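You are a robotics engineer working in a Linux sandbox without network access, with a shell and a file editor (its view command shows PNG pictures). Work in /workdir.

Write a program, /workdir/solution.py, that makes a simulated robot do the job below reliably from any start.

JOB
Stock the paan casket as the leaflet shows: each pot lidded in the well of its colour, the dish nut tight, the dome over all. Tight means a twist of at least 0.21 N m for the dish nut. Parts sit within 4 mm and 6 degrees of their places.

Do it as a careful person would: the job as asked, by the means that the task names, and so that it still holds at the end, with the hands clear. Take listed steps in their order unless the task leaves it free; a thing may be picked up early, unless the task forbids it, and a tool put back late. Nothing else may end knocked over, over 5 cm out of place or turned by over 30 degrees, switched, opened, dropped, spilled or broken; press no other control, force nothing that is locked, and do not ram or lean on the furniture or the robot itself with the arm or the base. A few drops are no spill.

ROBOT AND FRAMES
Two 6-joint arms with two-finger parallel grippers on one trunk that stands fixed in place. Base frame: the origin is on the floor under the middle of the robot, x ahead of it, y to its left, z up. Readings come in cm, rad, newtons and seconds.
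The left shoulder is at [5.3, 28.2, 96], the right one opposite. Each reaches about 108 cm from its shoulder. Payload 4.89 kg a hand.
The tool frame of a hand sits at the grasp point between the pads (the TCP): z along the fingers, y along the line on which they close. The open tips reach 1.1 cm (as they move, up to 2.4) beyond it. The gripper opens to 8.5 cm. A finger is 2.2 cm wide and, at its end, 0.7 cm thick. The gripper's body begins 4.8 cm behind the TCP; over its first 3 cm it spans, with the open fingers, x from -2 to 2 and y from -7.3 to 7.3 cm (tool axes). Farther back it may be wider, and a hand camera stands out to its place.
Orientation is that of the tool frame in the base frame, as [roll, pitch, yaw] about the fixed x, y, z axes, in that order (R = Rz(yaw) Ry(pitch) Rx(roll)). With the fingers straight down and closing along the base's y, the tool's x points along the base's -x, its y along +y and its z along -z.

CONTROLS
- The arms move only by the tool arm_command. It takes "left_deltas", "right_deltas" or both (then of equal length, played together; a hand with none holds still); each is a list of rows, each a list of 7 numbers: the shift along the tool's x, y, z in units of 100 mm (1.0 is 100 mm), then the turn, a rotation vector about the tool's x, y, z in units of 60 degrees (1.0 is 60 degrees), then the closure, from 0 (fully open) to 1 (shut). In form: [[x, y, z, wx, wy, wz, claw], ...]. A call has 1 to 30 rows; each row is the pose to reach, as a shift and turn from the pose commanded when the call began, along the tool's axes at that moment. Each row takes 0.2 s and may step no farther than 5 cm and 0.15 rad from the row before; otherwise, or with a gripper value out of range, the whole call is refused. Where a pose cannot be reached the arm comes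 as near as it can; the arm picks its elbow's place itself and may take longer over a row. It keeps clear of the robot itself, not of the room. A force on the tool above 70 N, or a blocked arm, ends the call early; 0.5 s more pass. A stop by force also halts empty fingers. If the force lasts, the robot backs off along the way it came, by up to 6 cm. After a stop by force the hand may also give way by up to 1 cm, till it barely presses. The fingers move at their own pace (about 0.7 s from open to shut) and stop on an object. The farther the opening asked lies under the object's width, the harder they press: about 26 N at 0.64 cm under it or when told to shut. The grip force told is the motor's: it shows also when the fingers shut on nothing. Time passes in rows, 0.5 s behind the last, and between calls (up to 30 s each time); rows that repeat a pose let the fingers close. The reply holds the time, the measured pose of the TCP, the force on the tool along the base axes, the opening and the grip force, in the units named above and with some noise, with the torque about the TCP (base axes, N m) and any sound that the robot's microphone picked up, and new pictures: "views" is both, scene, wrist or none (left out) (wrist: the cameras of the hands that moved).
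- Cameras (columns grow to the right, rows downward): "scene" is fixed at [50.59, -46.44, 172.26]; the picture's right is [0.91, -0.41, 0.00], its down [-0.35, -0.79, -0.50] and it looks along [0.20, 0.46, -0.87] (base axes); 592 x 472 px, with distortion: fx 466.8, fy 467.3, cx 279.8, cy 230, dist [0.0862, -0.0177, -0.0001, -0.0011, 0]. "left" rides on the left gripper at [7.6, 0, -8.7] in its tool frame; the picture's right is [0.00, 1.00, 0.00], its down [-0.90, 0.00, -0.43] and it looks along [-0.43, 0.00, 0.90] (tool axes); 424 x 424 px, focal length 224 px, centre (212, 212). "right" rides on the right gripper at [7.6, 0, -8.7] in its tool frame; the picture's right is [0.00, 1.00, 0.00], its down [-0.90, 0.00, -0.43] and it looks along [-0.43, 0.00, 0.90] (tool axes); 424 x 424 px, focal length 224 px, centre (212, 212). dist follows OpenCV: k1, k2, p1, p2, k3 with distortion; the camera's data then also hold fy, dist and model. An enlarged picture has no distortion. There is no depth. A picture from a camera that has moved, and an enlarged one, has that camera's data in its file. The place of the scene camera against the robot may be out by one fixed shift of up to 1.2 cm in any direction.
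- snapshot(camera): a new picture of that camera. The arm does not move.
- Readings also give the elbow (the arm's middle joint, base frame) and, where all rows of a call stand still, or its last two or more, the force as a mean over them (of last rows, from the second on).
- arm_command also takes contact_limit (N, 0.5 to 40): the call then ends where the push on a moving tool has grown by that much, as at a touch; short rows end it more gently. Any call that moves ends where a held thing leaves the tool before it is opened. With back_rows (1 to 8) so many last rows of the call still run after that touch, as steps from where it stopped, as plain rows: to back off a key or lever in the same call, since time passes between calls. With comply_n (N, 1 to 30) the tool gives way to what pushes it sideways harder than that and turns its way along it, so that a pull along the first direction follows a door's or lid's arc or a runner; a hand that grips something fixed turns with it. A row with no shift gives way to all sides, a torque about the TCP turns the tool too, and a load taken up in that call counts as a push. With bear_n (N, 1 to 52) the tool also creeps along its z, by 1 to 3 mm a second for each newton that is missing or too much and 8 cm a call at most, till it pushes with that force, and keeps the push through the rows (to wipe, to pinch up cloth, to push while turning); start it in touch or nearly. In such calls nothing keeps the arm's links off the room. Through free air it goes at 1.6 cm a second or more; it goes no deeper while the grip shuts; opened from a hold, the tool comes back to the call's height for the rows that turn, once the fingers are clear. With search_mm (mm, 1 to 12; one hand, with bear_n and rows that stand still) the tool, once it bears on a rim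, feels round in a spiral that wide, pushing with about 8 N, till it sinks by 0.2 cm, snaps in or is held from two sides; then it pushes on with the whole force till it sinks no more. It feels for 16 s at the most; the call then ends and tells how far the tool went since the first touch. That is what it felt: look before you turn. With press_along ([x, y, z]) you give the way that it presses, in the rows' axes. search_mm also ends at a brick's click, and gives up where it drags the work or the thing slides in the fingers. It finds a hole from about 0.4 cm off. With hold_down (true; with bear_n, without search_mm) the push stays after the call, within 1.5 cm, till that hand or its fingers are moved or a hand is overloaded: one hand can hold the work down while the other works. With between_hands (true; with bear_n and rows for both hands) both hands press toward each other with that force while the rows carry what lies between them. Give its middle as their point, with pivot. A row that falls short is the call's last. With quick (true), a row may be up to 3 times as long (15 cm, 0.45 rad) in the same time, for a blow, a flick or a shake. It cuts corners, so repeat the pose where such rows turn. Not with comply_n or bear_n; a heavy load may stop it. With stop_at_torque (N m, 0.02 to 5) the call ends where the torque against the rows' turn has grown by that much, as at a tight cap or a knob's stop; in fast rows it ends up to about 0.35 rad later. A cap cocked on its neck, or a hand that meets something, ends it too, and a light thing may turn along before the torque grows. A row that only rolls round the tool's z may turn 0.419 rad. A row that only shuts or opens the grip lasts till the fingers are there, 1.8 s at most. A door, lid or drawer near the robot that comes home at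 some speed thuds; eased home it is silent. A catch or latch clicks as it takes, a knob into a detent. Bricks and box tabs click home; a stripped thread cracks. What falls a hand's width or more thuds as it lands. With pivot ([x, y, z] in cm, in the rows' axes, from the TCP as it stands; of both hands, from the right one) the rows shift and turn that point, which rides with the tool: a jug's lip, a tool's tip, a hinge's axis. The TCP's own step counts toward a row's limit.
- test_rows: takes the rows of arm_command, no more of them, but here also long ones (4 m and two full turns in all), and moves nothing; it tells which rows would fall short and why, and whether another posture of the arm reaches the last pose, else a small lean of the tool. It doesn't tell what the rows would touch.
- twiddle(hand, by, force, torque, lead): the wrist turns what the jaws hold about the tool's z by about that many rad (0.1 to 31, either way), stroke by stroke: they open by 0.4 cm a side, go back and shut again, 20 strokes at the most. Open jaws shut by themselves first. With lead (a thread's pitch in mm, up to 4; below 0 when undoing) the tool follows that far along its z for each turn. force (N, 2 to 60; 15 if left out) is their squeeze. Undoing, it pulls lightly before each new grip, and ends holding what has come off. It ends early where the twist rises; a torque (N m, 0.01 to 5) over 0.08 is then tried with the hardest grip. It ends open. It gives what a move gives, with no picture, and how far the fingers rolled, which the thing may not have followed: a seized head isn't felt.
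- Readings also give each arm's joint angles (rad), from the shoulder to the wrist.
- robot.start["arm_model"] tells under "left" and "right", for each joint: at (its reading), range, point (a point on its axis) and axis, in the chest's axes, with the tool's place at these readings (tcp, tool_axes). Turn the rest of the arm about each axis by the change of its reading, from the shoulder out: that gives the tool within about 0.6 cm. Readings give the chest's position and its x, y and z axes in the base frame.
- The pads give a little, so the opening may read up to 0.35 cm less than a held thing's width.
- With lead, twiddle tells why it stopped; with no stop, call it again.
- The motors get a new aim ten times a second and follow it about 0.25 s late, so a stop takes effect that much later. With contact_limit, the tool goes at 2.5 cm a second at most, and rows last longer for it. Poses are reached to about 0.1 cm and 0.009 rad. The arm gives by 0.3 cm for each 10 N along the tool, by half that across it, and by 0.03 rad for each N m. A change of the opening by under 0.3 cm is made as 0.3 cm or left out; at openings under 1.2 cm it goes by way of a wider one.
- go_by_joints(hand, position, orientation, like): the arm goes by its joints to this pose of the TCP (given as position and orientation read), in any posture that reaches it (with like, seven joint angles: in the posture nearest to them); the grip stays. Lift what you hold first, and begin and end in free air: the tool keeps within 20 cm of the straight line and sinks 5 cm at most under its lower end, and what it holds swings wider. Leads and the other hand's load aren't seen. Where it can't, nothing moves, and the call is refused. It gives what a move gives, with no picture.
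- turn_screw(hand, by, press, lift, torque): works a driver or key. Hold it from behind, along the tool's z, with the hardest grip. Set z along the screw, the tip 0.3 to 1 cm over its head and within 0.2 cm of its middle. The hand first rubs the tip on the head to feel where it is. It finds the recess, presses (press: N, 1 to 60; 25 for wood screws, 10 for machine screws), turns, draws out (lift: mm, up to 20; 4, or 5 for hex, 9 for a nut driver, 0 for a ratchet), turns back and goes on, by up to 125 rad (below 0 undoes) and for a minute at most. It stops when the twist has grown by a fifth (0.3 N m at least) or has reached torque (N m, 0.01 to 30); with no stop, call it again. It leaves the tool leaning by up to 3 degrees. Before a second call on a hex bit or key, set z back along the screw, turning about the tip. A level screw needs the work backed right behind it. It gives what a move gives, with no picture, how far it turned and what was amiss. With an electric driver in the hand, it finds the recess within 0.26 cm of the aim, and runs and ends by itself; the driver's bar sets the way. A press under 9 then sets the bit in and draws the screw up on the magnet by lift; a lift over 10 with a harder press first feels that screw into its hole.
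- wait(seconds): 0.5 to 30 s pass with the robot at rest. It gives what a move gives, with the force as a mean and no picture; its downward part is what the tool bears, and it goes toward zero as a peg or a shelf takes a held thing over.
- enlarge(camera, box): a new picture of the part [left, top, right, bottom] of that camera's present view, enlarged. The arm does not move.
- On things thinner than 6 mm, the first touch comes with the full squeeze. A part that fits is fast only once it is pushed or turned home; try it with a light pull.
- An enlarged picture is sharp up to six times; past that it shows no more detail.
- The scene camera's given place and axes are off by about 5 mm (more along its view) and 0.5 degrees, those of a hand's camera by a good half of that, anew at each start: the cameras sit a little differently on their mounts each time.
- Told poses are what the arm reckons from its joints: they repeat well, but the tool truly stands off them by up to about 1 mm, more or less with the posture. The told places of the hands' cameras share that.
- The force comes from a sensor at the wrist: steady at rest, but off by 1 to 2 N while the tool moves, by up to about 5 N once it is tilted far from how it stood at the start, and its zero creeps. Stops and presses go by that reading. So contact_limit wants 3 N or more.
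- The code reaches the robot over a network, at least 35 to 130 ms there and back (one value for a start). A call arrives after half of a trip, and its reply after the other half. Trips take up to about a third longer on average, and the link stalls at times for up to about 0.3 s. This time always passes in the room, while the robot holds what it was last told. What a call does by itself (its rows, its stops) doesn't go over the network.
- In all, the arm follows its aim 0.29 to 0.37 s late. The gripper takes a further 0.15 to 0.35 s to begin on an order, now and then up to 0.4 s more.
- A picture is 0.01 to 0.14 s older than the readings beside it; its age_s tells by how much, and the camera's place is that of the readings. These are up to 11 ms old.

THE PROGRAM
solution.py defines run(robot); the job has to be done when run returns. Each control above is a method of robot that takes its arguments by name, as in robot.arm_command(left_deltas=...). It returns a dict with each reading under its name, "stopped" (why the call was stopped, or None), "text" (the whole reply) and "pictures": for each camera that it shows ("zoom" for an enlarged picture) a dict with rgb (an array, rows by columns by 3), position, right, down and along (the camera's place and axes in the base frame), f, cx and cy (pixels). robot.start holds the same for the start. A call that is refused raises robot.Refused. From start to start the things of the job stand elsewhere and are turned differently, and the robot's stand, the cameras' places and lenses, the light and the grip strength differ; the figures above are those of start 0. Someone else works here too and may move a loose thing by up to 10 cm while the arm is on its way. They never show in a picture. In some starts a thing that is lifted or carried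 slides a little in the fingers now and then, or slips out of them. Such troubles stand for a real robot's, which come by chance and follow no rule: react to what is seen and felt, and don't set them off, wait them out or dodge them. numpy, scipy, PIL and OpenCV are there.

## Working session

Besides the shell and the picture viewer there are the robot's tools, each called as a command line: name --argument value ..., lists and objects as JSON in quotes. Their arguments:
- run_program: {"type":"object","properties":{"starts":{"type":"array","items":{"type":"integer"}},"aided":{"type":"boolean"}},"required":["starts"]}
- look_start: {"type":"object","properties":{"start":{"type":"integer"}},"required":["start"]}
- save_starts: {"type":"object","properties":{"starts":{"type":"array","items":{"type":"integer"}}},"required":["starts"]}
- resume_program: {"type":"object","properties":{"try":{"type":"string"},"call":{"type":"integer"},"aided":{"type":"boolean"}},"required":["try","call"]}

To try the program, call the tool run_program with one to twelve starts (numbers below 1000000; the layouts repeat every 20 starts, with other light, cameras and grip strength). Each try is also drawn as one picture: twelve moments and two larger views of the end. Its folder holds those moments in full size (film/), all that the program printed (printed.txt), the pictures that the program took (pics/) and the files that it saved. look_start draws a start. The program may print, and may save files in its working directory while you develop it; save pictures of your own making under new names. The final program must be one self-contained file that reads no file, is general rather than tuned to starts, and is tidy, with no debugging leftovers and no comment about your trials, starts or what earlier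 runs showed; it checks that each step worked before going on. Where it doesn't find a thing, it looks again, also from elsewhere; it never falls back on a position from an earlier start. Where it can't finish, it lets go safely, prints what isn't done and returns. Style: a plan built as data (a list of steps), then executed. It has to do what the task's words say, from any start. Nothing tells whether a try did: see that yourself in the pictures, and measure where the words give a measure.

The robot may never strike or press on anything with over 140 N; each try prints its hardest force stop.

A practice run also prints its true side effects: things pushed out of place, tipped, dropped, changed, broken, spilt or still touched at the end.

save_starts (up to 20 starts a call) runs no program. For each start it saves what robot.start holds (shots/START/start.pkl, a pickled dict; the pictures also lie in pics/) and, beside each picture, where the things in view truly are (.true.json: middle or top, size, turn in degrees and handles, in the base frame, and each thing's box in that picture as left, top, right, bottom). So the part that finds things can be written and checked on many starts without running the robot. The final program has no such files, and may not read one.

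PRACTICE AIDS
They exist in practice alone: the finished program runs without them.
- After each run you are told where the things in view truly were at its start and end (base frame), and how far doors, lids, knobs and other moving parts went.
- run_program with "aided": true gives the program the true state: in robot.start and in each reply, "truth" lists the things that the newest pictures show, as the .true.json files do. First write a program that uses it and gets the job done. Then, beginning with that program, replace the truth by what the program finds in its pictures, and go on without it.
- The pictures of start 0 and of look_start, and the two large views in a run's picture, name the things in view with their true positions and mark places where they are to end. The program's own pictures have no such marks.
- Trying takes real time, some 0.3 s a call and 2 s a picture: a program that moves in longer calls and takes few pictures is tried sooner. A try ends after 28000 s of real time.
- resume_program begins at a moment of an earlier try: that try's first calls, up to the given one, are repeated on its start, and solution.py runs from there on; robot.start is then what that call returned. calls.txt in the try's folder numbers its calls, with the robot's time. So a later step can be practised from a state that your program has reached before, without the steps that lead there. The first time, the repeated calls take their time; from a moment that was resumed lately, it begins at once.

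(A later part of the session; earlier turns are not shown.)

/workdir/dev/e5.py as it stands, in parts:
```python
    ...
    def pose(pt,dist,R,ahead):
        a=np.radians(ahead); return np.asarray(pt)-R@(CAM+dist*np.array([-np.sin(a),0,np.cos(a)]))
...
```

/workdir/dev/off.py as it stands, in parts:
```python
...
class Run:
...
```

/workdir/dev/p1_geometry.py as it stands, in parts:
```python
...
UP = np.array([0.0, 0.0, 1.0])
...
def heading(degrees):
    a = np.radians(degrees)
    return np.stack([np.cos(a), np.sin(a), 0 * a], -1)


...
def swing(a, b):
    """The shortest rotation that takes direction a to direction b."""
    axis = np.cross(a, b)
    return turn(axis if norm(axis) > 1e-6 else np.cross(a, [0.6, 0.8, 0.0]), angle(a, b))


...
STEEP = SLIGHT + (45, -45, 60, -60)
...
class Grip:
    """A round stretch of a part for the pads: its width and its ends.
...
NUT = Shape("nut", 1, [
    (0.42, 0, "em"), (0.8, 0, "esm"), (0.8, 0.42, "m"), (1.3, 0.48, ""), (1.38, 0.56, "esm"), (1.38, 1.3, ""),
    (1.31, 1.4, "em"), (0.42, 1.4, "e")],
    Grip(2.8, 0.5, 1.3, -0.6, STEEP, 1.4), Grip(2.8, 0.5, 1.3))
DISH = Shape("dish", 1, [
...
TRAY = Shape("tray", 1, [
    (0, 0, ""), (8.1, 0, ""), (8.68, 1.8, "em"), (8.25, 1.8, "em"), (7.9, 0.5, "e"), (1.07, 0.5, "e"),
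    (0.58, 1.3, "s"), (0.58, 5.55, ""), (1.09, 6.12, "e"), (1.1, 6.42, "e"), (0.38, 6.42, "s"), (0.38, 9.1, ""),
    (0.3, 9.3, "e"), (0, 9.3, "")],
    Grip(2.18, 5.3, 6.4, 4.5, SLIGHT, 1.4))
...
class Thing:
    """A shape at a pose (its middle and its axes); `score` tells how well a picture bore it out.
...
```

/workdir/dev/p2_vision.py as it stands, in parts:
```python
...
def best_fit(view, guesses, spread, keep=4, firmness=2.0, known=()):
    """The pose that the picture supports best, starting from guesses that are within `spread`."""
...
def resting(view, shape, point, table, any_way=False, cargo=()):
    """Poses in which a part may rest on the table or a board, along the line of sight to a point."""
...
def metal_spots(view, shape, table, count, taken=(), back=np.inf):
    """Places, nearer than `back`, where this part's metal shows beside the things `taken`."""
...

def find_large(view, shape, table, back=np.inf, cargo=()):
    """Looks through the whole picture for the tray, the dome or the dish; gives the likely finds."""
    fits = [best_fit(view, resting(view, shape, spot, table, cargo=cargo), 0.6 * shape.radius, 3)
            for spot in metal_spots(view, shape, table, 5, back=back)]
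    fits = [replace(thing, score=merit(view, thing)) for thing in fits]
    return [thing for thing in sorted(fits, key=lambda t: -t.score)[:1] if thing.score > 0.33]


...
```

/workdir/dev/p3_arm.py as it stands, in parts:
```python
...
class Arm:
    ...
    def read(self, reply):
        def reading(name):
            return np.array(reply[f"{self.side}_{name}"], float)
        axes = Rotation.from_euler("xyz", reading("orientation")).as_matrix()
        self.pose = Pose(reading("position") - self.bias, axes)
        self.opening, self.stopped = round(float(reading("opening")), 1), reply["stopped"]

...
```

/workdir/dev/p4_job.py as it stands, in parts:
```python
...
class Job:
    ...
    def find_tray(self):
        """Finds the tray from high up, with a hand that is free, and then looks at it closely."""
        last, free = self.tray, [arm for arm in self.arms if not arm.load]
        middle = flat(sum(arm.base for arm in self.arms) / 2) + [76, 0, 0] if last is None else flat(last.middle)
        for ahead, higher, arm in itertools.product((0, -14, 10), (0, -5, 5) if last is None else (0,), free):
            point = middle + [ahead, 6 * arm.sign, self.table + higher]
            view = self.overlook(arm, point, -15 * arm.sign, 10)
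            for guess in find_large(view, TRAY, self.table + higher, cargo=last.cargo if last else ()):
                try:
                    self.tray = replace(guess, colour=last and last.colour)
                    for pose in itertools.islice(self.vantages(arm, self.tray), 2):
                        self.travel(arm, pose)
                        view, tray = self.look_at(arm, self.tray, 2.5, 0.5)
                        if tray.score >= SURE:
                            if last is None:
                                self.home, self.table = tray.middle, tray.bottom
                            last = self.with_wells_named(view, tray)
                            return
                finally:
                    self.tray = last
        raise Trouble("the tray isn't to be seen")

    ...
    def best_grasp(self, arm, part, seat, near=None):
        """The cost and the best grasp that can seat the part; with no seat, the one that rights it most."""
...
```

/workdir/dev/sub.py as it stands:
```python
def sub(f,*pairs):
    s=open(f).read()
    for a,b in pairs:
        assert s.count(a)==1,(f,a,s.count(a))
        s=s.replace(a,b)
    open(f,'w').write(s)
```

```bash
cd /workdir/dev; sed -n 431,840p p4_job.py
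```

```text
        for _ in range(3):
            self.travel(arm, grasp.pose.back(9), grasp.opening)
            seen = self.look_at(arm, part)[1]
            self.lose(part)
            if seen.score < (0.3 if alike(seen, part, 0.5) else SURE):
                raise Trouble(f"the {part.shape.name} isn't where it was")
            self.loose.append(part := seen)
            grasp = self.best_grasp(arm, part, seat, grasp.pose)[1]
            if grasp is None:
                raise Trouble(f"the {part.shape.name} can't be taken as it lies")
            if norm(grasp.pose.back(9).tcp - arm.pose.tcp) < 2 and grasp.pose.turn_from(arm.pose) < 12:
                break
        self.travel(arm, grasp.pose.back(7), grasp.opening)
        self.lose(part)
        self.approach(grasp)
        self.vacated.append(part)
        load = arm.pose.take(part)
        squared = load.axis * ([0, 1, 0] if grasp.grip.endwise else [1, 0, 1])
        arm.load = replace(load, middle=load.middle * [1, 0, 1], axes=swing(load.axis, squared) @ load.axes)
        arm.grip = grasp.grip
        self.rise(arm)
        self.look_at_load(arm)

    def tray_vantage(self, arm, above):
        """A pose near `above` from which the camera sees enough of the tray past the load."""
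        room, options = self.room(), []
        axis = arm.load.middle @ above.axes.T + above.tcp
        for yaw, aside in itertools.product(range(-135, 136, 45), (0, 4, 8, 12)):
            axes = turn(UP, yaw) @ above.axes
            pose = Pose(axis - axes @ arm.load.middle - aside * unit(flat(axes[:, 0])), axes)
            if arm.spare(pose) > 0.3:
                options.append((0.01 * abs(yaw) + 0.06 * aside, pose))

        def hindrance(pose):
            if norm(pose.tcp - above.tcp) > 0.01 and room.clearance(arm, pose, arm.opening, arm.load) < 1.2:
                return np.inf
            return 15 * max(0.0, 0.38 - arm.sight(pose, self.blockers(arm, pose, self.tray)).share(self.tray))

        return cheapest(options, hindrance)[1] or above

    def line_up(self, arm, seat):
        """Brings the load right over its seat, by fresh looks at both; gives the pose that seats it."""
        goal, tray_steady = None, False
        for _ in range(8):
            target = self.tray.seated(seat)
            goal = self.best_placing(arm, arm.load, arm.grip.width + RELEASE, target, self.room(), goal)[1]
            if goal is None:
                if not self.bring_tray_near():
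                    raise Trouble(f"the {seat.shape.name} can't be set down as it is held")
                tray_steady = False
                continue
            above = goal.shifted((self.table + CARRY - target.bottom) * UP)
            self.travel(arm, above if tray_steady else self.tray_vantage(arm, above))
            before = arm.load
            if not self.look_at_load(arm):
                raise Trouble(f"the {seat.shape.name} doesn't show in the fingers")
            if tray_steady:
                if norm(arm.load.middle - before.middle) < 0.2 and angle(arm.load.axis, before.axis) < 3:
                    return goal.shifted(goal.axes @ (before.middle - arm.load.middle) / 2)
            elif self.look_at_tray(arm):
                tray_steady = norm(self.tray.seated(seat).middle - target.middle) < 1
            else:
                self.find_tray()
        raise Trouble(f"the {seat.shape.name} doesn't come to rest over its place")

    def lower(self, arm, goal, seat):
        """Lowers the load till it bears. Where it stops short, feels round for the post or pushes on gently."""
        guide, beyond = seat.entry - seat.height, goal.shifted(-0.5 * UP)
        if not arm.glide(goal.shifted((guide + 0.7) * UP), 0.5, contact_limit=6):
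            arm.glide(beyond, 0.15, contact_limit=4)
        arm.check_load()
        short = arm.pose.tcp[2] - goal.tcp[2]
        if seat.shape in (DISH, NUT) and abs(short - guide) < 0.35:
            arm.follow([arm.pose] * 5, bear_n=8, search_mm=3, press_along=(-UP @ arm.pose.axes).tolist())
        elif 0.17 < short < guide + 0.2:
            arm.glide(beyond, 0.15, contact_limit=10)

    def place(self, arm, seat):
        """Sets the load into its seat and lets go only once it is seen there; gives the part as it was left."""
        for _ in range(3):
            self.lower(arm, self.line_up(arm, seat), seat)
            self.look_at_load(arm)
            tray = self.look_at(arm, self.tray, 0.6, 3.0)[1]
            off = arm.pose.carry(arm.load).middle - tray.seated(seat).middle
            if tray.score > 0.3 and norm(flat(off)) < 0.35 and abs(off[2]) < 0.35:
                self.tray = tray if tray.score >= SURE else self.tray
                return self.let_go(arm, RELEASE)
            self.rise(arm)
        raise Trouble(f"the {seat.shape.name} doesn't go into its place")

    def let_go(self, arm, slack):
        """Opens the fingers and draws them back; gives the part as it was left."""
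        part, arm.load = arm.pose.carry(arm.load), None
        self.astray = part.middle
        arm.set_opening(max(arm.opening, arm.grip.width) + slack)
        self.rise(arm)
        return part

    def confirm(self, arm, part, seat):
        """Checks from above that a part sits in its seat, and books it there."""
        self.loose.append(part)
        try:
            higher = max(0.0, part.top + 8 - arm.pose.tcp[2])
            self.travel(arm, arm.within_reach(arm.pose.shifted(higher * UP)), OPEN)
            for _ in range(2):
                seen = self.look_at(arm, part, 1.0)[1]
                if seen.score >= SURE and self.look_at_tray(arm) and self.sits(seen, seat):
                    self.tray.cargo += (seat,)
                    return
                self.travel(arm, next(self.vantages(arm, part), arm.pose))
        finally:
            self.lose(part)
        raise Trouble(f"the {seat.shape.name} doesn't sit in its place")

    def put_down(self, arm):
        """Stands the load on a free place, as upright as the hand can lean."""
        shape, room, opening = arm.load.shape, self.room(), arm.grip.width + arm.grip.slack
        for share in (1, 0.8, 0.5, 0):
            axes = attitude(0, share * righting_lean(arm.load)[0])
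            height = shape.depth(axes @ arm.load.axis) + 1

            def placing(spot):
                return self.best_placing(
                    arm, replace(arm.load, axes=axes.T), opening, Thing(shape, spot + height * UP), room)

            spots = [(0.03 * norm(spot - arm.pose.tcp), spot) for spot in self.free_spots(shape)]
            spot = cheapest(spots, lambda spot: placing(spot)[0])[1]
            if spot is not None:
                above = placing(spot)[1].shifted((self.table + CARRY - spot[2] - 1) * UP)
                if room.route(arm, above, self.table + CARRY):
                    self.travel(arm, above)
                    break
        height = arm.pose.carry(arm.load).bottom - self.table
        if not arm.glide(arm.pose.shifted(min(0.0, BOARD + 1.5 - height) * UP), 0.5, contact_limit=6):
            arm.glide(arm.pose.shifted(-3 * UP), 0.15, contact_limit=4)
        self.let_go(arm, arm.grip.slack)

    def uncovered(self):
        """The seated parts that can be lifted off, each with its seat."""
        cargo = self.tray.cargo
        if DISH_SEAT in cargo:
            seats = [DISH_SEAT] if cargo[-1] is DISH_SEAT else []
        else:
            seats = [seat for seat in cargo if seat.shape is LID or LID_SEATS[seat.well] not in cargo]
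        return {self.tray.seated(seat): seat for seat in seats}

    def lay_aside(self, parts):
        """Stands one of these parts where it can be taken better, or else what is in the fingers' way to it."""
        seated = self.uncovered()
        in_the_way = [other for other in (*self.loose, *seated) if other not in parts and overlap(other, parts[0], 2.4)]
        for part in *parts, *sorted(in_the_way, key=lambda other: norm(other.middle - parts[0].middle)):
            cargo = self.tray.cargo
            self.tray.cargo = tuple(seat for seat in cargo if seat is not seated.get(part))
            grasp = min((self.best_grasp(arm, part, None) for arm in self.arms), key=lambda plan: plan[0])[1]
            if grasp:
                if part in seated:
                    self.loose.append(part)
                self.pick(part, grasp, None)
                return self.put_down(grasp.arm)
            self.tray.cargo = cargo
        self.lose(parts[0])
        raise Trouble(f"the {parts[0].shape.name} can't be taken as it lies")

    # ---- steps: doing the work

    def fill(self, seats):
        """Puts a part into each of these seats, kind after kind, but first takes off what has fallen on the tray."""
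        for _ in range(len(seats) + 8):
            free = [seat for seat in seats if seat not in self.tray.cargo]
            if not free:
                return
            self.take_stock()
            strays = [part for part in self.loose if overlap(part, self.tray, 0)]
            if not strays:
                self.bring_tray_near()
            pairs = self.pairs([seat for seat in free if seat.shape is free[0].shape])
            if not self.seat_one([(part, seat) for part, seat in pairs if part in strays or not strays]):
                self.lay_aside(strays or [part for part, _ in pairs])
        raise Trouble("the parts keep coming to lie badly")

    def seat_one(self, pairs):
        """Seats the part that is easiest to take; tells whether there was any."""
        plans = []
        for part, seat in pairs:
            if self.sits(part, seat):
                self.loose.remove(part)
                self.tray.cargo += (seat,)
                return True
            for arm in self.nearest_first(part.middle):
                cost, grasp = self.best_grasp(arm, part, seat)
                if grasp:
                    plans.append((cost, part, grasp, seat))
                    break
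        if plans:
            _, part, grasp, seat = min(plans, key=lambda plan: plan[0])
            self.pick(part, grasp, seat)
            self.confirm(grasp.arm, self.place(grasp.arm, seat), seat)
        return bool(plans)

    def spare_over_post(self, arm, middle):
        return arm.spare(Pose(flat(middle) + (self.table + 16) * UP, attitude(arm.aim(middle))))

    def in_reach(self, middle):
        """Tells whether the parts still to come could be put on a tray that stood here."""
        needs = [(self.nearest_first(part.middle)[0], REACH[part.shape]) for part in self.loose]
        needs += [(arm, REACH[arm.load.shape]) for arm in self.arms if arm.load]
        spares = {arm: self.spare_over_post(arm, middle) for arm in self.arms}
        turnable = NUT_HOME in self.tray.cargo or max(spares.values()) > REACH[NUT]
        return turnable and all(spares[arm] > spare for arm, spare in needs)

    def way_is_free(self, goal):
        """Tells whether the tray can slide straight to this place."""
        way = flat(np.linspace(self.tray.middle, goal, 12))
        for part in self.loose:
            gaps = norm(way - flat(part.middle)) - TRAY.radius - part.shape.size
            if gaps.min() < min(0.7, gaps[0] - 0.05):
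                return False
        return True

    def bring_tray_near(self):
        """Slides the tray toward the robot, between the boards, if it is out of reach. Tells whether it did."""
        if self.in_reach(self.tray.middle):
            return False
        spots = [self.home + [-nearer, aside, 0] for nearer in np.arange(-6, 18, 0.5) for aside in np.arange(-2, 2.1)]
        spots = [spot for spot in spots if self.in_reach(spot + [1.2, 0, 0])]
        for spot in sorted(spots, key=lambda spot: norm(spot - self.tray.middle) + abs(spot[1] - self.home[1]) / 2):
            if self.way_is_free(spot):
                self.slide_tray(spot)
                return True
        return False

    def tray_grasp(self, arm, goal, near):
        """The cost and the best grasp that slides the tray to the goal by whatever is topmost on its post."""
        on_post = [seat for seat in self.tray.cargo if seat.well is None]
        handle = self.tray.seated(on_post[-1]) if on_post else self.tray
        shift, room, options = flat(goal - self.tray.middle), self.room(self.tray), []
        for grasp in grasps(arm, handle, replace(handle.shape.grips[0], leans=(0, 10, 20, 30)), self.table):
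            poses = grasp.pose.back(9), grasp.pose, grasp.pose.shifted(shift), grasp.pose.shifted(shift).back(5)
            if not grasp.scant and min(map(arm.spare, poses)) > 0.8:
                options.append((0.03 * grasp.lean + 0.01 * grasp.pose.turn_from(near) + 1 / grasp.bite, grasp))
        return cheapest(options, lambda grasp: max(
            tightness(room.clearance(arm, grasp.pose.shifted(share * shift), 5.0), 2.0) for share in (0, 0.5, 1)))

    def slide_tray(self, goal):
        """Slides the tray over the table."""
        plans = [self.tray_grasp(arm, goal, arm.pose) for arm in self.arms if not arm.load]
        grasp = min(plans, key=lambda plan: plan[0])[1]
        for _ in range(2):
            if grasp:
                arm = grasp.arm
                self.travel(arm, grasp.pose.back(9), grasp.opening)
                if not self.look_at_tray(arm):
                    raise Trouble("the tray isn't where it was")
                grasp = self.tray_grasp(arm, goal, grasp.pose)[1]
            if grasp is None:
                raise Trouble("the tray is out of reach")
            if grasp.pose.turn_from(arm.pose) < 12:
                break
        self.travel(arm, grasp.pose.back(7))
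        self.approach(grasp)
        start, self.slid = arm.pose.tcp, True
        arm.glide(arm.pose.shifted(flat(goal - self.tray.middle)), 0.5, contact_limit=25)
        self.tray = replace(self.tray, middle=self.tray.middle + flat(arm.pose.tcp - start))
        arm.set_opening(grasp.opening)
        arm.glide(arm.within_reach(arm.pose.back(8), 0.3), 1.0)
        if not self.look_at_tray(arm) or norm(flat(self.tray.middle - goal)) > 1.5:
            raise Trouble("the tray didn't slide to where it should")

    def slide_tray_back(self):
        """Slides the tray back to near its first place, as far as the dome can still be put on."""
        away = flat(self.tray.middle - self.home)
        if self.slid and norm(away) > 4.5:
            for distance in np.arange(3.5, norm(away) - 1, 0.5):
                spot = self.home + distance * unit(away)
                if self.in_reach(spot + [1.2, 0, 0]) and self.way_is_free(spot):
                    return self.slide_tray(spot)

    def thread_left(self, arm, axes):
        """Looks at the nut on the post; gives how far it has still to go down."""
        above = Pose(self.tray.seated(NUT_STARTED).middle + 7 * UP, axes)
        self.travel(arm, arm.within_reach(above, 0.3), NUT.grips[0].width + NUT.grips[0].slack)
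        if not self.look_at_tray(arm):
            raise Trouble("the tray isn't where it was")
        guess, cargo = self.tray.seated(NUT_STARTED), self.tray.cargo
        self.tray.cargo = cargo[:-1]
        nut = self.look_at(arm, replace(guess, middle=guess.middle - 0.35 * UP), 1.0, 0.5)[1]
        if nut.score < SURE or norm(flat(nut.middle - guess.middle)) > 0.3:
            self.astray = guess.middle
            raise Trouble("the nut isn't on the post")
        self.tray.cargo = cargo
        return nut.middle[2] - self.tray.seated(NUT_HOME).middle[2]

    def tighten(self):
        """Screws the nut down, till it has met the full twist and is seen at the foot of its thread."""
        if NUT_HOME in self.tray.cargo:
            return
        self.fill([*POT_SEATS, *LID_SEATS, DISH_SEAT, NUT_STARTED])
        self.bring_tray_near()
        arm = max(self.arms, key=lambda arm: min(self.spare_over_post(arm, self.tray.middle), 2.0)
                  - norm(arm.pose.tcp - self.tray.middle) / 100)
        grip, axes = NUT.grips[0], attitude(arm.aim(self.tray.middle))
        left = self.thread_left(arm, axes)
        for twist in TWISTS:
            grasp = Grasp(arm, Pose(self.tray.at(NUT_HOME.height + left - 0.1 + tip_reach(grip.width)), axes), grip)
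            self.travel(arm, grasp.pose.back(4))
            self.approach(grasp)
            radians = max(1.0, 2 * np.pi * 10 * left / THREAD_PITCH + 5)
            for _ in range(4):
                if radians > 0.5 and not arm.stopped:
                    reply = arm.call("twiddle", hand=arm.side, by=min(radians, 25), lead=THREAD_PITCH, torque=twist)
                    radians -= abs(reply["fingers rolled"])
            firm = "torque asked" in (arm.stopped or "")
            arm.set_opening(grasp.opening)
            arm.glide(arm.pose.back(4), 1.0)
            left = self.thread_left(arm, axes)
            if firm and left < 0.2:
                self.tray.cargo = (*self.tray.cargo[:-1], NUT_HOME)
                return
        raise Trouble("the nut doesn't come tight")

    def clear_hands(self):
        for arm in self.arms:
            self.drive(arm, self.parking(arm))

    # ---- when something goes wrong

    def empty_hands(self):
        """Sets down what the hands still hold, and lifts them."""
        for arm in self.arms:
            if arm.load:
                arm.set_opening(0)
                if arm.opening > 0.6:
                    self.rise(arm)
                    self.put_down(arm)
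                else:
                    self.astray, arm.load = flat(arm.pose.tcp) + (self.table + 3) * UP, None
            elif arm.asked < 1:
                arm.set_opening(arm.opening + 1.4)
            self.rise(arm, CARRY if self.skyline_known() else TALLEST + 2)

    def recover(self):
        """Starts afresh with empty hands and a new look at the tray, which a fallen part may hide."""
        self.empty_hands()
        try:
            self.find_tray()
        except Trouble:
            if self.astray is None or not self.lacking():
                raise

    def stand_down(self):
        self.empty_hands()
        self.clear_hands()


# ---------------------------------------------------------------- the plan

@dataclass(frozen=True)
class Step:
    text: str
    action: object
    arguments: tuple = ()
    tries: int = 6
    needed: bool = True


PLAN = [
    Step("find the tray", Job.find_tray, tries=1),
    Step("calibrate the right hand's camera", Job.calibrate, ("right",), tries=4),
    Step("calibrate the left hand's camera", Job.calibrate, ("left",), tries=4),
    Step("find the parts", Job.take_stock, tries=2),
    Step("put each pot into the well of its colour", Job.fill, (POT_SEATS,), tries=10),
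    Step("put a lid on each pot", Job.fill, (POT_SEATS + LID_SEATS,), tries=10),
    Step("put the leaf dish onto the post", Job.fill, (POT_SEATS + LID_SEATS + [DISH_SEAT],)),
    Step("screw the nut on tight", Job.tighten, tries=8),
    Step("slide the tray back", Job.slide_tray_back, tries=2, needed=False),
    Step("put the dome over all", Job.fill, ([DOME_SEAT],)),
    Step("take the hands away", Job.clear_hands, tries=2),
]


def perform(job, step):
    """Does one step, starting afresh after each trouble; tells whether it worked."""
    searches_in_vain = 0
    for attempt in range(step.tries):
        try:
            if attempt:
                job.recover()
            step.action(job, *step.arguments)
            return True
        except Trouble as trouble:
            print(f"{step.text}: {trouble}")
            searches_in_vain += isinstance(trouble, Missing)
            if searches_in_vain > 1:
                break
    return False


def run(robot):
    job = Job(robot)
    for number, step in enumerate(PLAN):
        if not perform(job, step) and step.needed:
            print("not done:", "; ".join(left.text for left in PLAN[number:-1]))
            perform(job, Step("let go", Job.stand_down, tries=1))
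            return
    print("the casket is stocked and closed")
```

```bash
cd /workdir/dev; cat /tmp/d6.py; cat off.py; cat mk.sh mkd.sh; cat sub.py; ls ../runs | tail -30
```

```text
exec(open('/workdir/dev/off.py').read())
r=Run('018_start205'); job=r.job(650); ims=[]
for n in [n for n in r.nums if 630<n<=650]:
    best=None
    for side in ('right','left'):
        v=r.view(n,side,8.5,job); t=track(v,job.tray,1.0,3.0)
        if best is None or t.score>best[1].score: best=v,t,side
    v,t,side=best; f=find_large(v,TRAY,job.table,cargo=job.tray.cargo) if v.focal<230 else None
    print(n,side,'%.2f merit %.2f metal %.2f share %.2f'%(t.score,merit(v,t),metal_share(v,t),v.share(t)),f and (f[0].middle,f[0].score))
    ims.append(draw(v,[t],1,txt=str(n)))
ims=(ims*2)[:8]
cv2.imwrite('/tmp/m.png',np.vstack([np.hstack(ims[:4]),np.hstack(ims[-4:])]))
# offline access to the pictures of a run
import sys,glob,pickle,json,os,time
for _f in ('p1_geometry.py','p2_vision.py','p3_arm.py','p4_job.py'): exec(open('/workdir/dev/'+_f).read())
from util import load,tile
np.set_printoptions(precision=2,suppress=True,linewidth=200)
def state(path):
    class U(pickle.Unpickler):
        def persistent_load(s,i): return None if i=='robot' else globals()[i] if i[0].isupper() else globals()[i.upper()]
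        def find_class(s,m,n):
            return globals()[n] if n in('Job','Arm','Thing','Pose','Seat','Grip','View') else super().find_class(m,n)
    return U(open(path,'rb')).load()[0]
class Run:
    def __init__(s,d):
        s.d=d='/workdir/runs/'+d
        calls=[l.split() for l in open(d+'/calls.txt') if l[0].isdigit()]
        s.nums=[int(c[0]) for c in calls if c[3] in('enlarge','snapshot')]
        s.files=[f for f in sorted(glob.glob(d+'/pics/*.png'),key=lambda f:int(os.path.basename(f).split('_')[0])) if not os.path.basename(f).startswith('000')]
        s.states={int(f.split('_')[-2]):f for f in glob.glob(d+'/state_*.pkl')}
    def job(s,n): return state(s.states[max(k for k in s.states if k<=n)])
    def view(s,n,side,opening=8.5,job=None):
        job=job or s.job(n); arm=[a for a in job.arms if a.side==side][0]
        p=load(s.files[s.nums.index(n)]); eye,axes=arm.told(p)
        pose=Pose(eye-axes@arm.mount[1].T@arm.mount[0],axes@arm.mount[1].T)
        return View(p['rgb']/arm.white,*arm.camera(pose),p['f'],np.array([p['cx'],p['cy']])-0.5,pose,opening,[])
def draw(v,things,k=2,txt='',size=None):
    im=np.clip(v.rgb[:,:,::-1],0,255).astype(np.uint8); im=cv2.resize(im,None,fx=k,fy=k,interpolation=cv2.INTER_CUBIC)
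    for t,c in zip(things,[(255,0,255),(255,255,0),(0,255,0),(0,0,255)]*9):
        for q in v.edges(t,max(t.shape.size/25,4/v.scale(t.middle)))[1]: cv2.circle(im,tuple(np.round((q+0.5)*k-0.5).astype(int).tolist()),1 if k>1 else 0,c,-1)
    im=im[::-1,::-1].copy()
    if size: im=cv2.resize(im,(size,size),interpolation=cv2.INTER_AREA)
    cv2.putText(im,txt,(2,14),0,0.5,(0,255,255)); return im
#!/bin/bash
cd /workdir/dev; cat "$@" > /workdir/solution.py
#!/bin/bash
# development build; arguments are extra python lines
cd /workdir/dev; cat p1_geometry.py p2_vision.py p3_arm.py p4_job.py dbg.py > /workdir/solution.py
for l in "$@"; do echo "$l" >> /workdir/solution.py; done
python -m py_compile /workdir/solution.py
def sub(f,*pairs):
    s=open(f).read()
    for a,b in pairs:
        assert s.count(a)==1,(f,a,s.count(a))
        s=s.replace(a,b)
    open(f,'w').write(s)
010_start1
010_start12
010_start14
010_start19
010_start6
011_start19
012_start12
012_start13
012_start2
012_start3
012_start5
012_start7
013_start10
013_start11
013_start15
013_start4
013_start8
013_start9
014_start11
014_start4
014_start9
015_start16
015_start17
015_start18
016_start16
017_start16
018_start205
018_start208
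018_start210
018_start215
```

```bash
cd /workdir/dev; cat > /tmp/e.py <<'E'
from sub import sub
sub('p2_vision.py',
('''def find_large(view, shape, table, back=np.inf, cargo=()):
    """Looks through the whole picture for the tray, the dome or the dish; gives the likely finds."""
    fits = [best_fit(view, resting(view, shape, spot, table, cargo=cargo), 0.6 * shape.radius, 3)
            for spot in metal_spots(view, shape, table, 5, back=back)]
''','''def find_large(view, shape, table, back, last=None):
    """Looks through the whole picture, and round its `last` pose, for the tray, the dome or the dish."""
    spots, cargo = metal_spots(view, shape, table, 5, back=back), last.cargo if last else ()
    if last:
        spots += [last.middle, *last.middle + 0.9 * shape.radius * heading(np.arange(0, 360, 60))]
    fits = [best_fit(view, resting(view, shape, spot, table, cargo=cargo), 0.6 * shape.radius, 3) for spot in spots]
'''))
sub('p4_job.py',
('find_large(view, TRAY, self.table + higher, cargo=last.cargo if last else ())','find_large(view, TRAY, self.table + higher, self.back, last)'))
sub('p1_geometry.py',
('Grip(2.8, 0.5, 1.3, -0.6, STEEP, 1.4), Grip(2.8, 0.5, 1.3))','Grip(2.8, 0.5, 1.3, -0.6, STEEP, 1.4), Grip(2.8, 0.5, 1.3), Grip(1.4, 0.0, 1.4, leans=STEEP, endwise=True))'))
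E
PYTHONPATH=. ./py /tmp/e.py
sed -i 's/find_large(v,TRAY,job.table,cargo=job.tray.cargo)/find_large(v,TRAY,job.table,job.back,job.tray)/' /tmp/d6.py; time ./py /tmp/d6.py; grep -n "find_large" *.py | grep -v "^p[24]"; cat dbg.py
```

```text
632 left 0.60 merit 0.60 metal 0.70 share 1.00 (array([85.46, -2.75, 80.12]), np.float64(0.5947163515910253))
635 right 0.53 merit 0.53 metal 0.61 share 1.00 (array([84.16, -3.35, 81.22]), np.float64(0.5355151036564928))
639 left 0.47 merit 0.47 metal 0.61 share 1.00 (array([85.35, -2.84, 80.21]), np.float64(0.47287610799641344))
643 left 0.44 merit 0.44 metal 0.50 share 1.00 (array([84.83, -3.2 , 80.64]), np.float64(0.44466649261012386))
646 right 0.62 merit 0.62 metal 0.68 share 1.00 (array([84.88, -3.23, 80.74]), np.float64(0.6165335857081613))
650 left 0.58 merit 0.58 metal 0.59 share 1.00 (array([84.93, -3.24, 80.71]), np.float64(0.5765694832142089))
t4.py:10:    big=[f for f in (find_large(v,sh,76,np.inf if sh is TRAY else T[0][1][0]+18) for sh in (TRAY,DOME,DISH)) if f]


# ================================================================ development harness
import pickle, time, os, traceback
_LOG=open('log.txt','w',buffering=1); _S=dict(t=0.,n=0,truth=[],pic=0,step='',depth=0,job=None,drops=0)
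np.set_printoptions(precision=2,suppress=True,linewidth=200)
def log(*a): print('%6.1f #%d'%(_S['t'],_S['n']),' '*_S['depth'],*a,file=_LOG)
_NAMES={'tray':'tray','dome':'casket dome','dish':'leaf dish','nut':'dish nut','lid':'pot lid','pot':' pot'}
def _true(t):
    c=[x for x in _S['truth'] if x['name'].endswith(_NAMES[t.shape.name])]
    if not c: return ''
    x=min(c,key=lambda x:norm(np.array(x['centre'])-t.middle))
    return ' | err %s tilt %s %s'%(t.middle-x['centre'],x['tilt'],x['name'][:6] if t.shape is POT else 'yaw %s'%x['yaw'] if t.shape is TRAY else '')
def fmt(x):
    if isinstance(x,Thing): return '<%s %s t%.0f s%.2f%s>'%(x.shape.name,x.middle,x.tilt,x.score,'' if x.colour is None or x.shape is TRAY else ' c%s'%x.colour)
    if isinstance(x,Pose): return '(%s yaw%.0f lean%.0f)'%(x.tcp,bearing(-x.axes[:,0]),angle(x.axes[:,2],-UP))
    if isinstance(x,Grasp): return '{%s %s w%.1f lean%d bite%.1f}'%(x.arm.side,fmt(x.pose),x.grip.width,x.lean,x.bite)
    if isinstance(x,Arm): return x.side
    if isinstance(x,Seat): return 'seat:%s%s'%(x.shape.name,'' if x.well is None else x.well)
    if isinstance(x,(list,tuple)): return '['+' '.join(map(fmt,x))+']'
    if isinstance(x,(View,Room)): return '.'
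    if isinstance(x,float): return '%.2f'%x
    return str(x)
def _save(view,things,tag):
    im=np.clip(view.rgb[:,:,::-1],0,255).astype(np.uint8).copy()
    for t in things:
        for q in view.edges(t,max(t.shape.size/25,5/view.scale(t.middle)))[1]: cv2.circle(im,tuple(np.round(q).astype(int).tolist()),0,(255,0,255),-1)
    im=im[::-1,::-1].copy(); cv2.putText(im,'%d %s %s'%(_S['n'],tag,' '.join('%.2f'%t.score for t in things[:6])),(2,14),0,0.5,(0,255,255))
    cv2.imwrite('v%04d_%s.jpg'%(_S['n'],tag),im)
class _Robot:
    def __init__(s,r): s.r=r; s.start=r.start; s.Refused=r.Refused
    def __getattr__(s,name):
        f=getattr(s.r,name)
        def g(**kw):
            if _S['n']>globals().get('MAXCALLS',1000) or time.process_time()>globals().get('MAXCPU',900): raise RuntimeError('dev budget spent')
            r=f(**kw); _S['n']+=1; _S['t']=r.get('time_s',_S['t'])
            if r.get('pictures') and 'truth' in r: _S['truth']=r['truth']
            opts={k:v for k,v in kw.items() if not k.endswith('deltas') and k not in('camera','box')}
            if r['stopped'] or opts:
                sd=kw.get('hand') or ('left' if 'left_deltas' in kw else 'right')
                extra=[l[:170] for l in r['text'].split('\n') if l and not l.startswith(('left','right','chest','time_s','stopped'))]
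                log('  .',name,fmt(list(opts.items())),r[sd+'_position'],'F',r[sd+'_wrist_force'],'T',r[sd+'_wrist_torque'],'o',r[sd+'_opening'],(r['stopped'] or '')[:110],extra or '')
            elif 'text' in r and any(w in r['text'] for w in('thud','click','crack','sound')): log('  SOUND',[l for l in r['text'].split('\n') if any(w in l for w in('thud','click','crack','sound'))])
            return r
        return g
def _wrap(name,pre=True):
    f=getattr(Job,name)
    def g(self,*a,**k):
        if pre: log('>',name,*map(fmt,a))
        _S['depth']+=1; t0=time.process_time()
        try: r=f(self,*a,**k)
        finally: _S['depth']-=1
        if name=='look_at':
            _save(r[0],[r[1]],r[1].shape.name); log('look',a[0].side,fmt(r[1]),'moved',r[1].middle-a[1].middle,_true(r[1]))
        elif name=='look_at_load':
            t=a[0].pose.carry(a[0].load); _save(_S['view'],[t],'load'); log('load',fmt(t),'in hand',a[0].load.middle,a[0].load.axis,'o',a[0].opening,_true(t))
        elif name in('scan','changes'): _save(_S['view' if name=='scan' else 'whole'],r,name); [log('  cand',fmt(t),_true(t)) for t in r]; log('  cpu %.1f'%(time.process_time()-t0))
        elif name=='inspect': log('  =',fmt(r),_true(r) if r else '')
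        elif name=='calibrate': m=[x for x in self.arms if x.side==a[0]][0].mount_error; log('  = mount',m[0],np.degrees(m[1]),'table %.2f'%self.table,self.tray.colour.ravel())
        elif name=='best_grasp': log('grasp',a[0].side,fmt(a[1]),fmt(r),'cpu %.1f'%(time.process_time()-t0))
        elif name in('line_up','thread_left'): log('  =',name,fmt(r))
        elif name=='lower': log('  = lower %.2f'%(a[0].pose.tcp[2]-a[1].tcp[2]))
        return r
    setattr(Job,name,g)
for _n in('find_tray','calibrate','scan','changes','inspect','pick','place','confirm','slide_tray','put_down','lay_aside','recover'): _wrap(_n)
for _n in('look_at','look_at_load','best_grasp','lower','line_up','thread_left'): _wrap(_n,False)
_identify=identify
def identify(view,*a):
    t0=time.process_time(); r=_identify(view,*a); _save(view,[r],'id'); log('identify',fmt(r),_true(r),'cpu %.0f'%(time.process_time()-t0)); return r
_changed=changed_spots
def changed_spots(view,before,*a):
    r=_changed(view,before,*a); _S['whole']=view; log('changed',fmt(r),'truth',[(x['name'],x['centre'],x['tilt']) for x in _S['truth'] if x['tilt']>35 and 'board' not in x['name']]); return r
_view=Arm.view
def _v(self,*a,**k): _S['view']=_view(self,*a,**k); return _S['view']
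Arm.view=_v
_set=Arm.set_opening
def _so(self,o): _set(self,o); log('  opening %.2f ->'%o,self.opening)
Arm.set_opening=_so
class _P(pickle.Pickler):
    def persistent_id(s,o):
        if isinstance(o,Shape): return o.name
        if isinstance(o,_Robot): return 'robot'
        if isinstance(o,type) and o.__name__ in('Job','Arm','Thing','Pose','Seat','Grip','View'): return o.__name__
def _dump(job,tag):
    with open('state_%d_%s.pkl'%(_S['n'],tag),'wb') as f: _P(f).dump((job,_S['number']))
def _load(path,robot):
    class U(pickle.Unpickler):
        def persistent_load(s,i): return robot if i=='robot' else globals()[i] if i[0].isupper() else globals()[i.upper()]
    return U(open(path,'rb')).load()
_stock=Job.take_stock
def _ts(self):
    _dump(self,'s%d'%_S['number'])
    return _stock(self)
Job.take_stock=_ts
def _ti(self,text):
    Exception.__init__(self,text); log('TROUBLE',text)
    if text.startswith('not found'): raise RuntimeError(text)
Trouble.__init__=_ti
# drops made on purpose, to practise the recovery
_travel=Job.travel
def _tr(self,arm,goal,opening=None):
    rng=_S['rng']; D=globals().get('DROPS',{})
    if arm.load and arm.load is not _S.get('decided') and norm(flat(goal.tcp-arm.pose.tcp))>8 and D.get(arm.load.shape.name,0)>_S.setdefault('d'+arm.load.shape.name,0) and rng.random()<(0.5 if arm.load.shape.count>1 else 1):
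        _S['d'+arm.load.shape.name]+=1
        t=rng.uniform(0.1,0.8) if rng.random()<0.4 else rng.uniform(0.8,1.0)
        tcp=arm.pose.tcp+t*(goal.tcp-arm.pose.tcp)+[*rng.normal(0,1,2),0]; tcp[2]=max(tcp[2],goal.tcp[2])
        lean=rng.uniform(0,35 if arm.load.shape in SMALL else 10)
        _travel(self,arm,arm.within_reach(Pose(tcp,turn(heading(rng.uniform(0,360)),lean)@goal.axes)))
        log('DROP ON PURPOSE',fmt(arm.pose.carry(arm.load)),'tray',self.tray.middle); print('drop',arm.load.shape.name,_S['n'])
        arm.set_opening(arm.opening+0.8); arm.set_opening(0)
        raise Trouble('dropped on purpose')
    return _travel(self,arm,goal,opening)
Job.travel=_tr
def run(robot):
    robot=_Robot(robot); first=0
    _S['rng']=np.random.default_rng(int(sum(p['rgb'].sum() for p in robot.start.get('pictures',{}).values()))+globals().get('SEED',0))
    if 'RESUME' in globals():
        job,first=_load(RESUME,robot); _S['n']=int(RESUME.split('_')[-2])
    else: job=Job(robot)
    try:
        for number,step in list(enumerate(PLAN))[first:globals().get('UNTIL',99)]:
            _S['number']=number; log('STEP',step.text); _dump(job,'s%d'%number)
            if not perform(job,step) and step.needed:
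                print('not done',step.text); perform(job,Step('let go',Job.stand_down,tries=1)); return
        print('done at',_S['t'],'s, calls',_S['n'],'cpu %.0f'%time.process_time())
    except Exception:
        log(traceback.format_exc()); print(traceback.format_exc()[-500:])
real	0m39.789s
user	0m39.554s
sys	0m0.132s
```

```bash
cd /workdir/dev; grep -n "grasp.*nut" ../runs/018_start205/log.txt | tail -5; ls ../runs/018_start205/state_*|sort -t_ -k3 -n | tail -5; cat > /tmp/d7.py <<'E'
exec(open('/workdir/dev/off.py').read())
r=Run('018_start205')
for k in sorted(r.states)[-8:]:
    job=r.job(k)
    nuts=[t for t in job.loose if t.shape is NUT]
    if nuts and nuts[0].tilt>40:
        print(k,nuts[0].middle,nuts[0].axis,job.tray.middle,job.back)
        for arm in job.arms:
            c,g=job.best_grasp(arm,nuts[0],None); print(arm.side,c,g and (g.grip,g.lean,g.pose.tcp))
E
./py /tmp/d7.py
```

```text
714:2081.0 #801   grasp left <nut [93.94 -8.78 77.36] t90 s0.69> [inf None] cpu 0.0
727:2168.6 #828  grasp right <nut [93.94 -8.81 77.37] t90 s0.69> [inf None] cpu 0.2
728:2168.6 #828  grasp left <nut [93.94 -8.81 77.37] t90 s0.69> [inf None] cpu 0.0
730:2168.6 #828   grasp right <nut [93.94 -8.81 77.37] t90 s0.69> [inf None] cpu 0.1
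731:2168.6 #828   grasp left <nut [93.94 -8.81 77.37] t90 s0.69> [inf None] cpu 0.0
../runs/018_start205/state_697_s7.pkl
../runs/018_start205/state_726_s7.pkl
../runs/018_start205/state_757_s7.pkl
../runs/018_start205/state_789_s7.pkl
../runs/018_start205/state_816_s7.pkl
```

```bash
cd /workdir/dev; sed -n 700,735p ../runs/018_start205/log.txt | cut -c1-200; cat > /tmp/d7.py <<'E'
exec(open('/workdir/dev/off.py').read())
r=Run('018_start205')
job=r.job(816)
print(job.tray.middle,job.back,[ (t.shape.name,t.middle) for t in job.loose])
for a in range(0,180,20):
    nut=Thing(NUT,np.array([93.94,-8.81,77.37]),swing(UP,heading(a)))
    job.loose.append(nut)
    for arm in job.arms[:1]:
        c,g=job.best_grasp(arm,nut,None); print(a,arm.side,c,g and (g.grip.width,g.lean,g.pose.tcp))
    job.loose.remove(nut)
E
./py /tmp/d7.py
```

```text
1972.2 #771   > find_tray
2036.1 #789    TROUBLE the tray isn't to be seen
2036.1 #789  > changes
2047.7 #792   changed [[93.28 -9.24 77.5 ] [ 76.48 -43.44  77.5 ] [ 75.08 -44.84  77.5 ] [ 91.48 -10.04  77.5 ] [94.08 -7.44 77.5 ]] truth [('dish nut', [94.0, -8.8, 77.3], 90)]
2047.7 #797    cand <nut [93.97 -8.84 77.24] t90 s0.60>  | err [-0.03 -0.04 -0.06] tilt 90 
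2047.7 #797    cpu 23.2
2047.7 #797  > inspect <nut [93.97 -8.84 77.24] t90 s0.60>
2075.8 #799   identify <nut [93.98 -8.62 77.19] t90 s0.65>  | err [-0.02  0.18 -0.11] tilt 90  cpu 1
2081.0 #801   identify <nut [93.94 -8.78 77.36] t90 s0.69>  | err [-0.06  0.02  0.06] tilt 90  cpu 1
2081.0 #801    = <nut [93.94 -8.78 77.36] t90 s0.69>  | err [-0.06  0.02  0.06] tilt 90 
2081.0 #801  grasp right <nut [93.94 -8.78 77.36] t90 s0.69> [inf None] cpu 0.2
2081.0 #801  grasp left <nut [93.94 -8.78 77.36] t90 s0.69> [inf None] cpu 0.0
2081.0 #801  > lay_aside [<nut [93.94 -8.78 77.36] t90 s0.69>]
2081.0 #801   grasp right <nut [93.94 -8.78 77.36] t90 s0.69> [inf None] cpu 0.1
2081.0 #801   grasp left <nut [93.94 -8.78 77.36] t90 s0.69> [inf None] cpu 0.0
2081.0 #801   TROUBLE the nut can't be taken as it lies
2081.0 #801  > recover
2085.5 #802   > find_tray
2131.9 #816    look left <tray [84.88 -3.23 80.63] t0 s0.66> moved [ 0.   -0.03 -0.  ]  | err [-0.02 -0.03  0.03] tilt 0 yaw 3.0
2131.9 #816  > changes
2142.1 #819   changed [[93.46 -9.17 77.5 ] [ 76.46 -43.17  77.5 ] [ 75.66 -44.97  77.5 ] [91.66 -9.97 77.5 ] [ 74.46 -43.37  77.5 ]] truth [('dish nut', [94.0, -8.8, 77.3], 90)]
2142.1 #824    cand <nut [94.02 -8.82 77.17] t90 s0.59>  | err [ 0.02 -0.02 -0.13] tilt 90 
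2142.1 #824    cpu 16.3
2142.1 #824  > inspect <nut [94.02 -8.82 77.17] t90 s0.59>
2163.3 #826   identify <nut [93.97 -8.63 77.16] t90 s0.66>  | err [-0.03  0.17 -0.14] tilt 90  cpu 1
2168.6 #828   identify <nut [93.94 -8.81 77.37] t90 s0.69>  | err [-0.06 -0.01  0.07] tilt 90  cpu 1
2168.6 #828    = <nut [93.94 -8.81 77.37] t90 s0.69>  | err [-0.06 -0.01  0.07] tilt 90 
2168.6 #828  grasp right <nut [93.94 -8.81 77.37] t90 s0.69> [inf None] cpu 0.2
2168.6 #828  grasp left <nut [93.94 -8.81 77.37] t90 s0.69> [inf None] cpu 0.0
2168.6 #828  > lay_aside [<nut [93.94 -8.81 77.37] t90 s0.69>]
2168.6 #828   grasp right <nut [93.94 -8.81 77.37] t90 s0.69> [inf None] cpu 0.1
2168.6 #828   grasp left <nut [93.94 -8.81 77.37] t90 s0.69> [inf None] cpu 0.0
2168.6 #828   TROUBLE the nut can't be taken as it lies
[84.88 -3.23 80.63] 106.76972575336556 [('dome', array([73.37, 35.53, 83.79]))]
0 right 7.192205070258522 (2.8, 105, array([94.01, -9.33, 79.32]))
20 right inf None
40 right inf None
60 right 6.334485513732192 (1.4, 10, array([93.68, -8.66, 79.09]))
80 right 7.346660996329165 (1.4, -10, array([93.52, -8.74, 79.78]))
100 right inf None
120 right inf None
140 right 5.350683107934438 (2.8, -90, array([93.48, -9.04, 79.12]))
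160 right 5.715513610020874 (2.8, -90, array([93.59, -9.18, 79.12]))
```

```bash
cd /workdir/dev; mkdir -p old/v4; cp p?_*.py old/v4/; ./mk.sh p1_geometry.py p2_vision.py p3_arm.py p4_job.py; awk 'length>120' ../solution.py; ./py -m py_compile ../solution.py; wc ../solution.py
```

```text
 1890 11291 93515 ../solution.py
```

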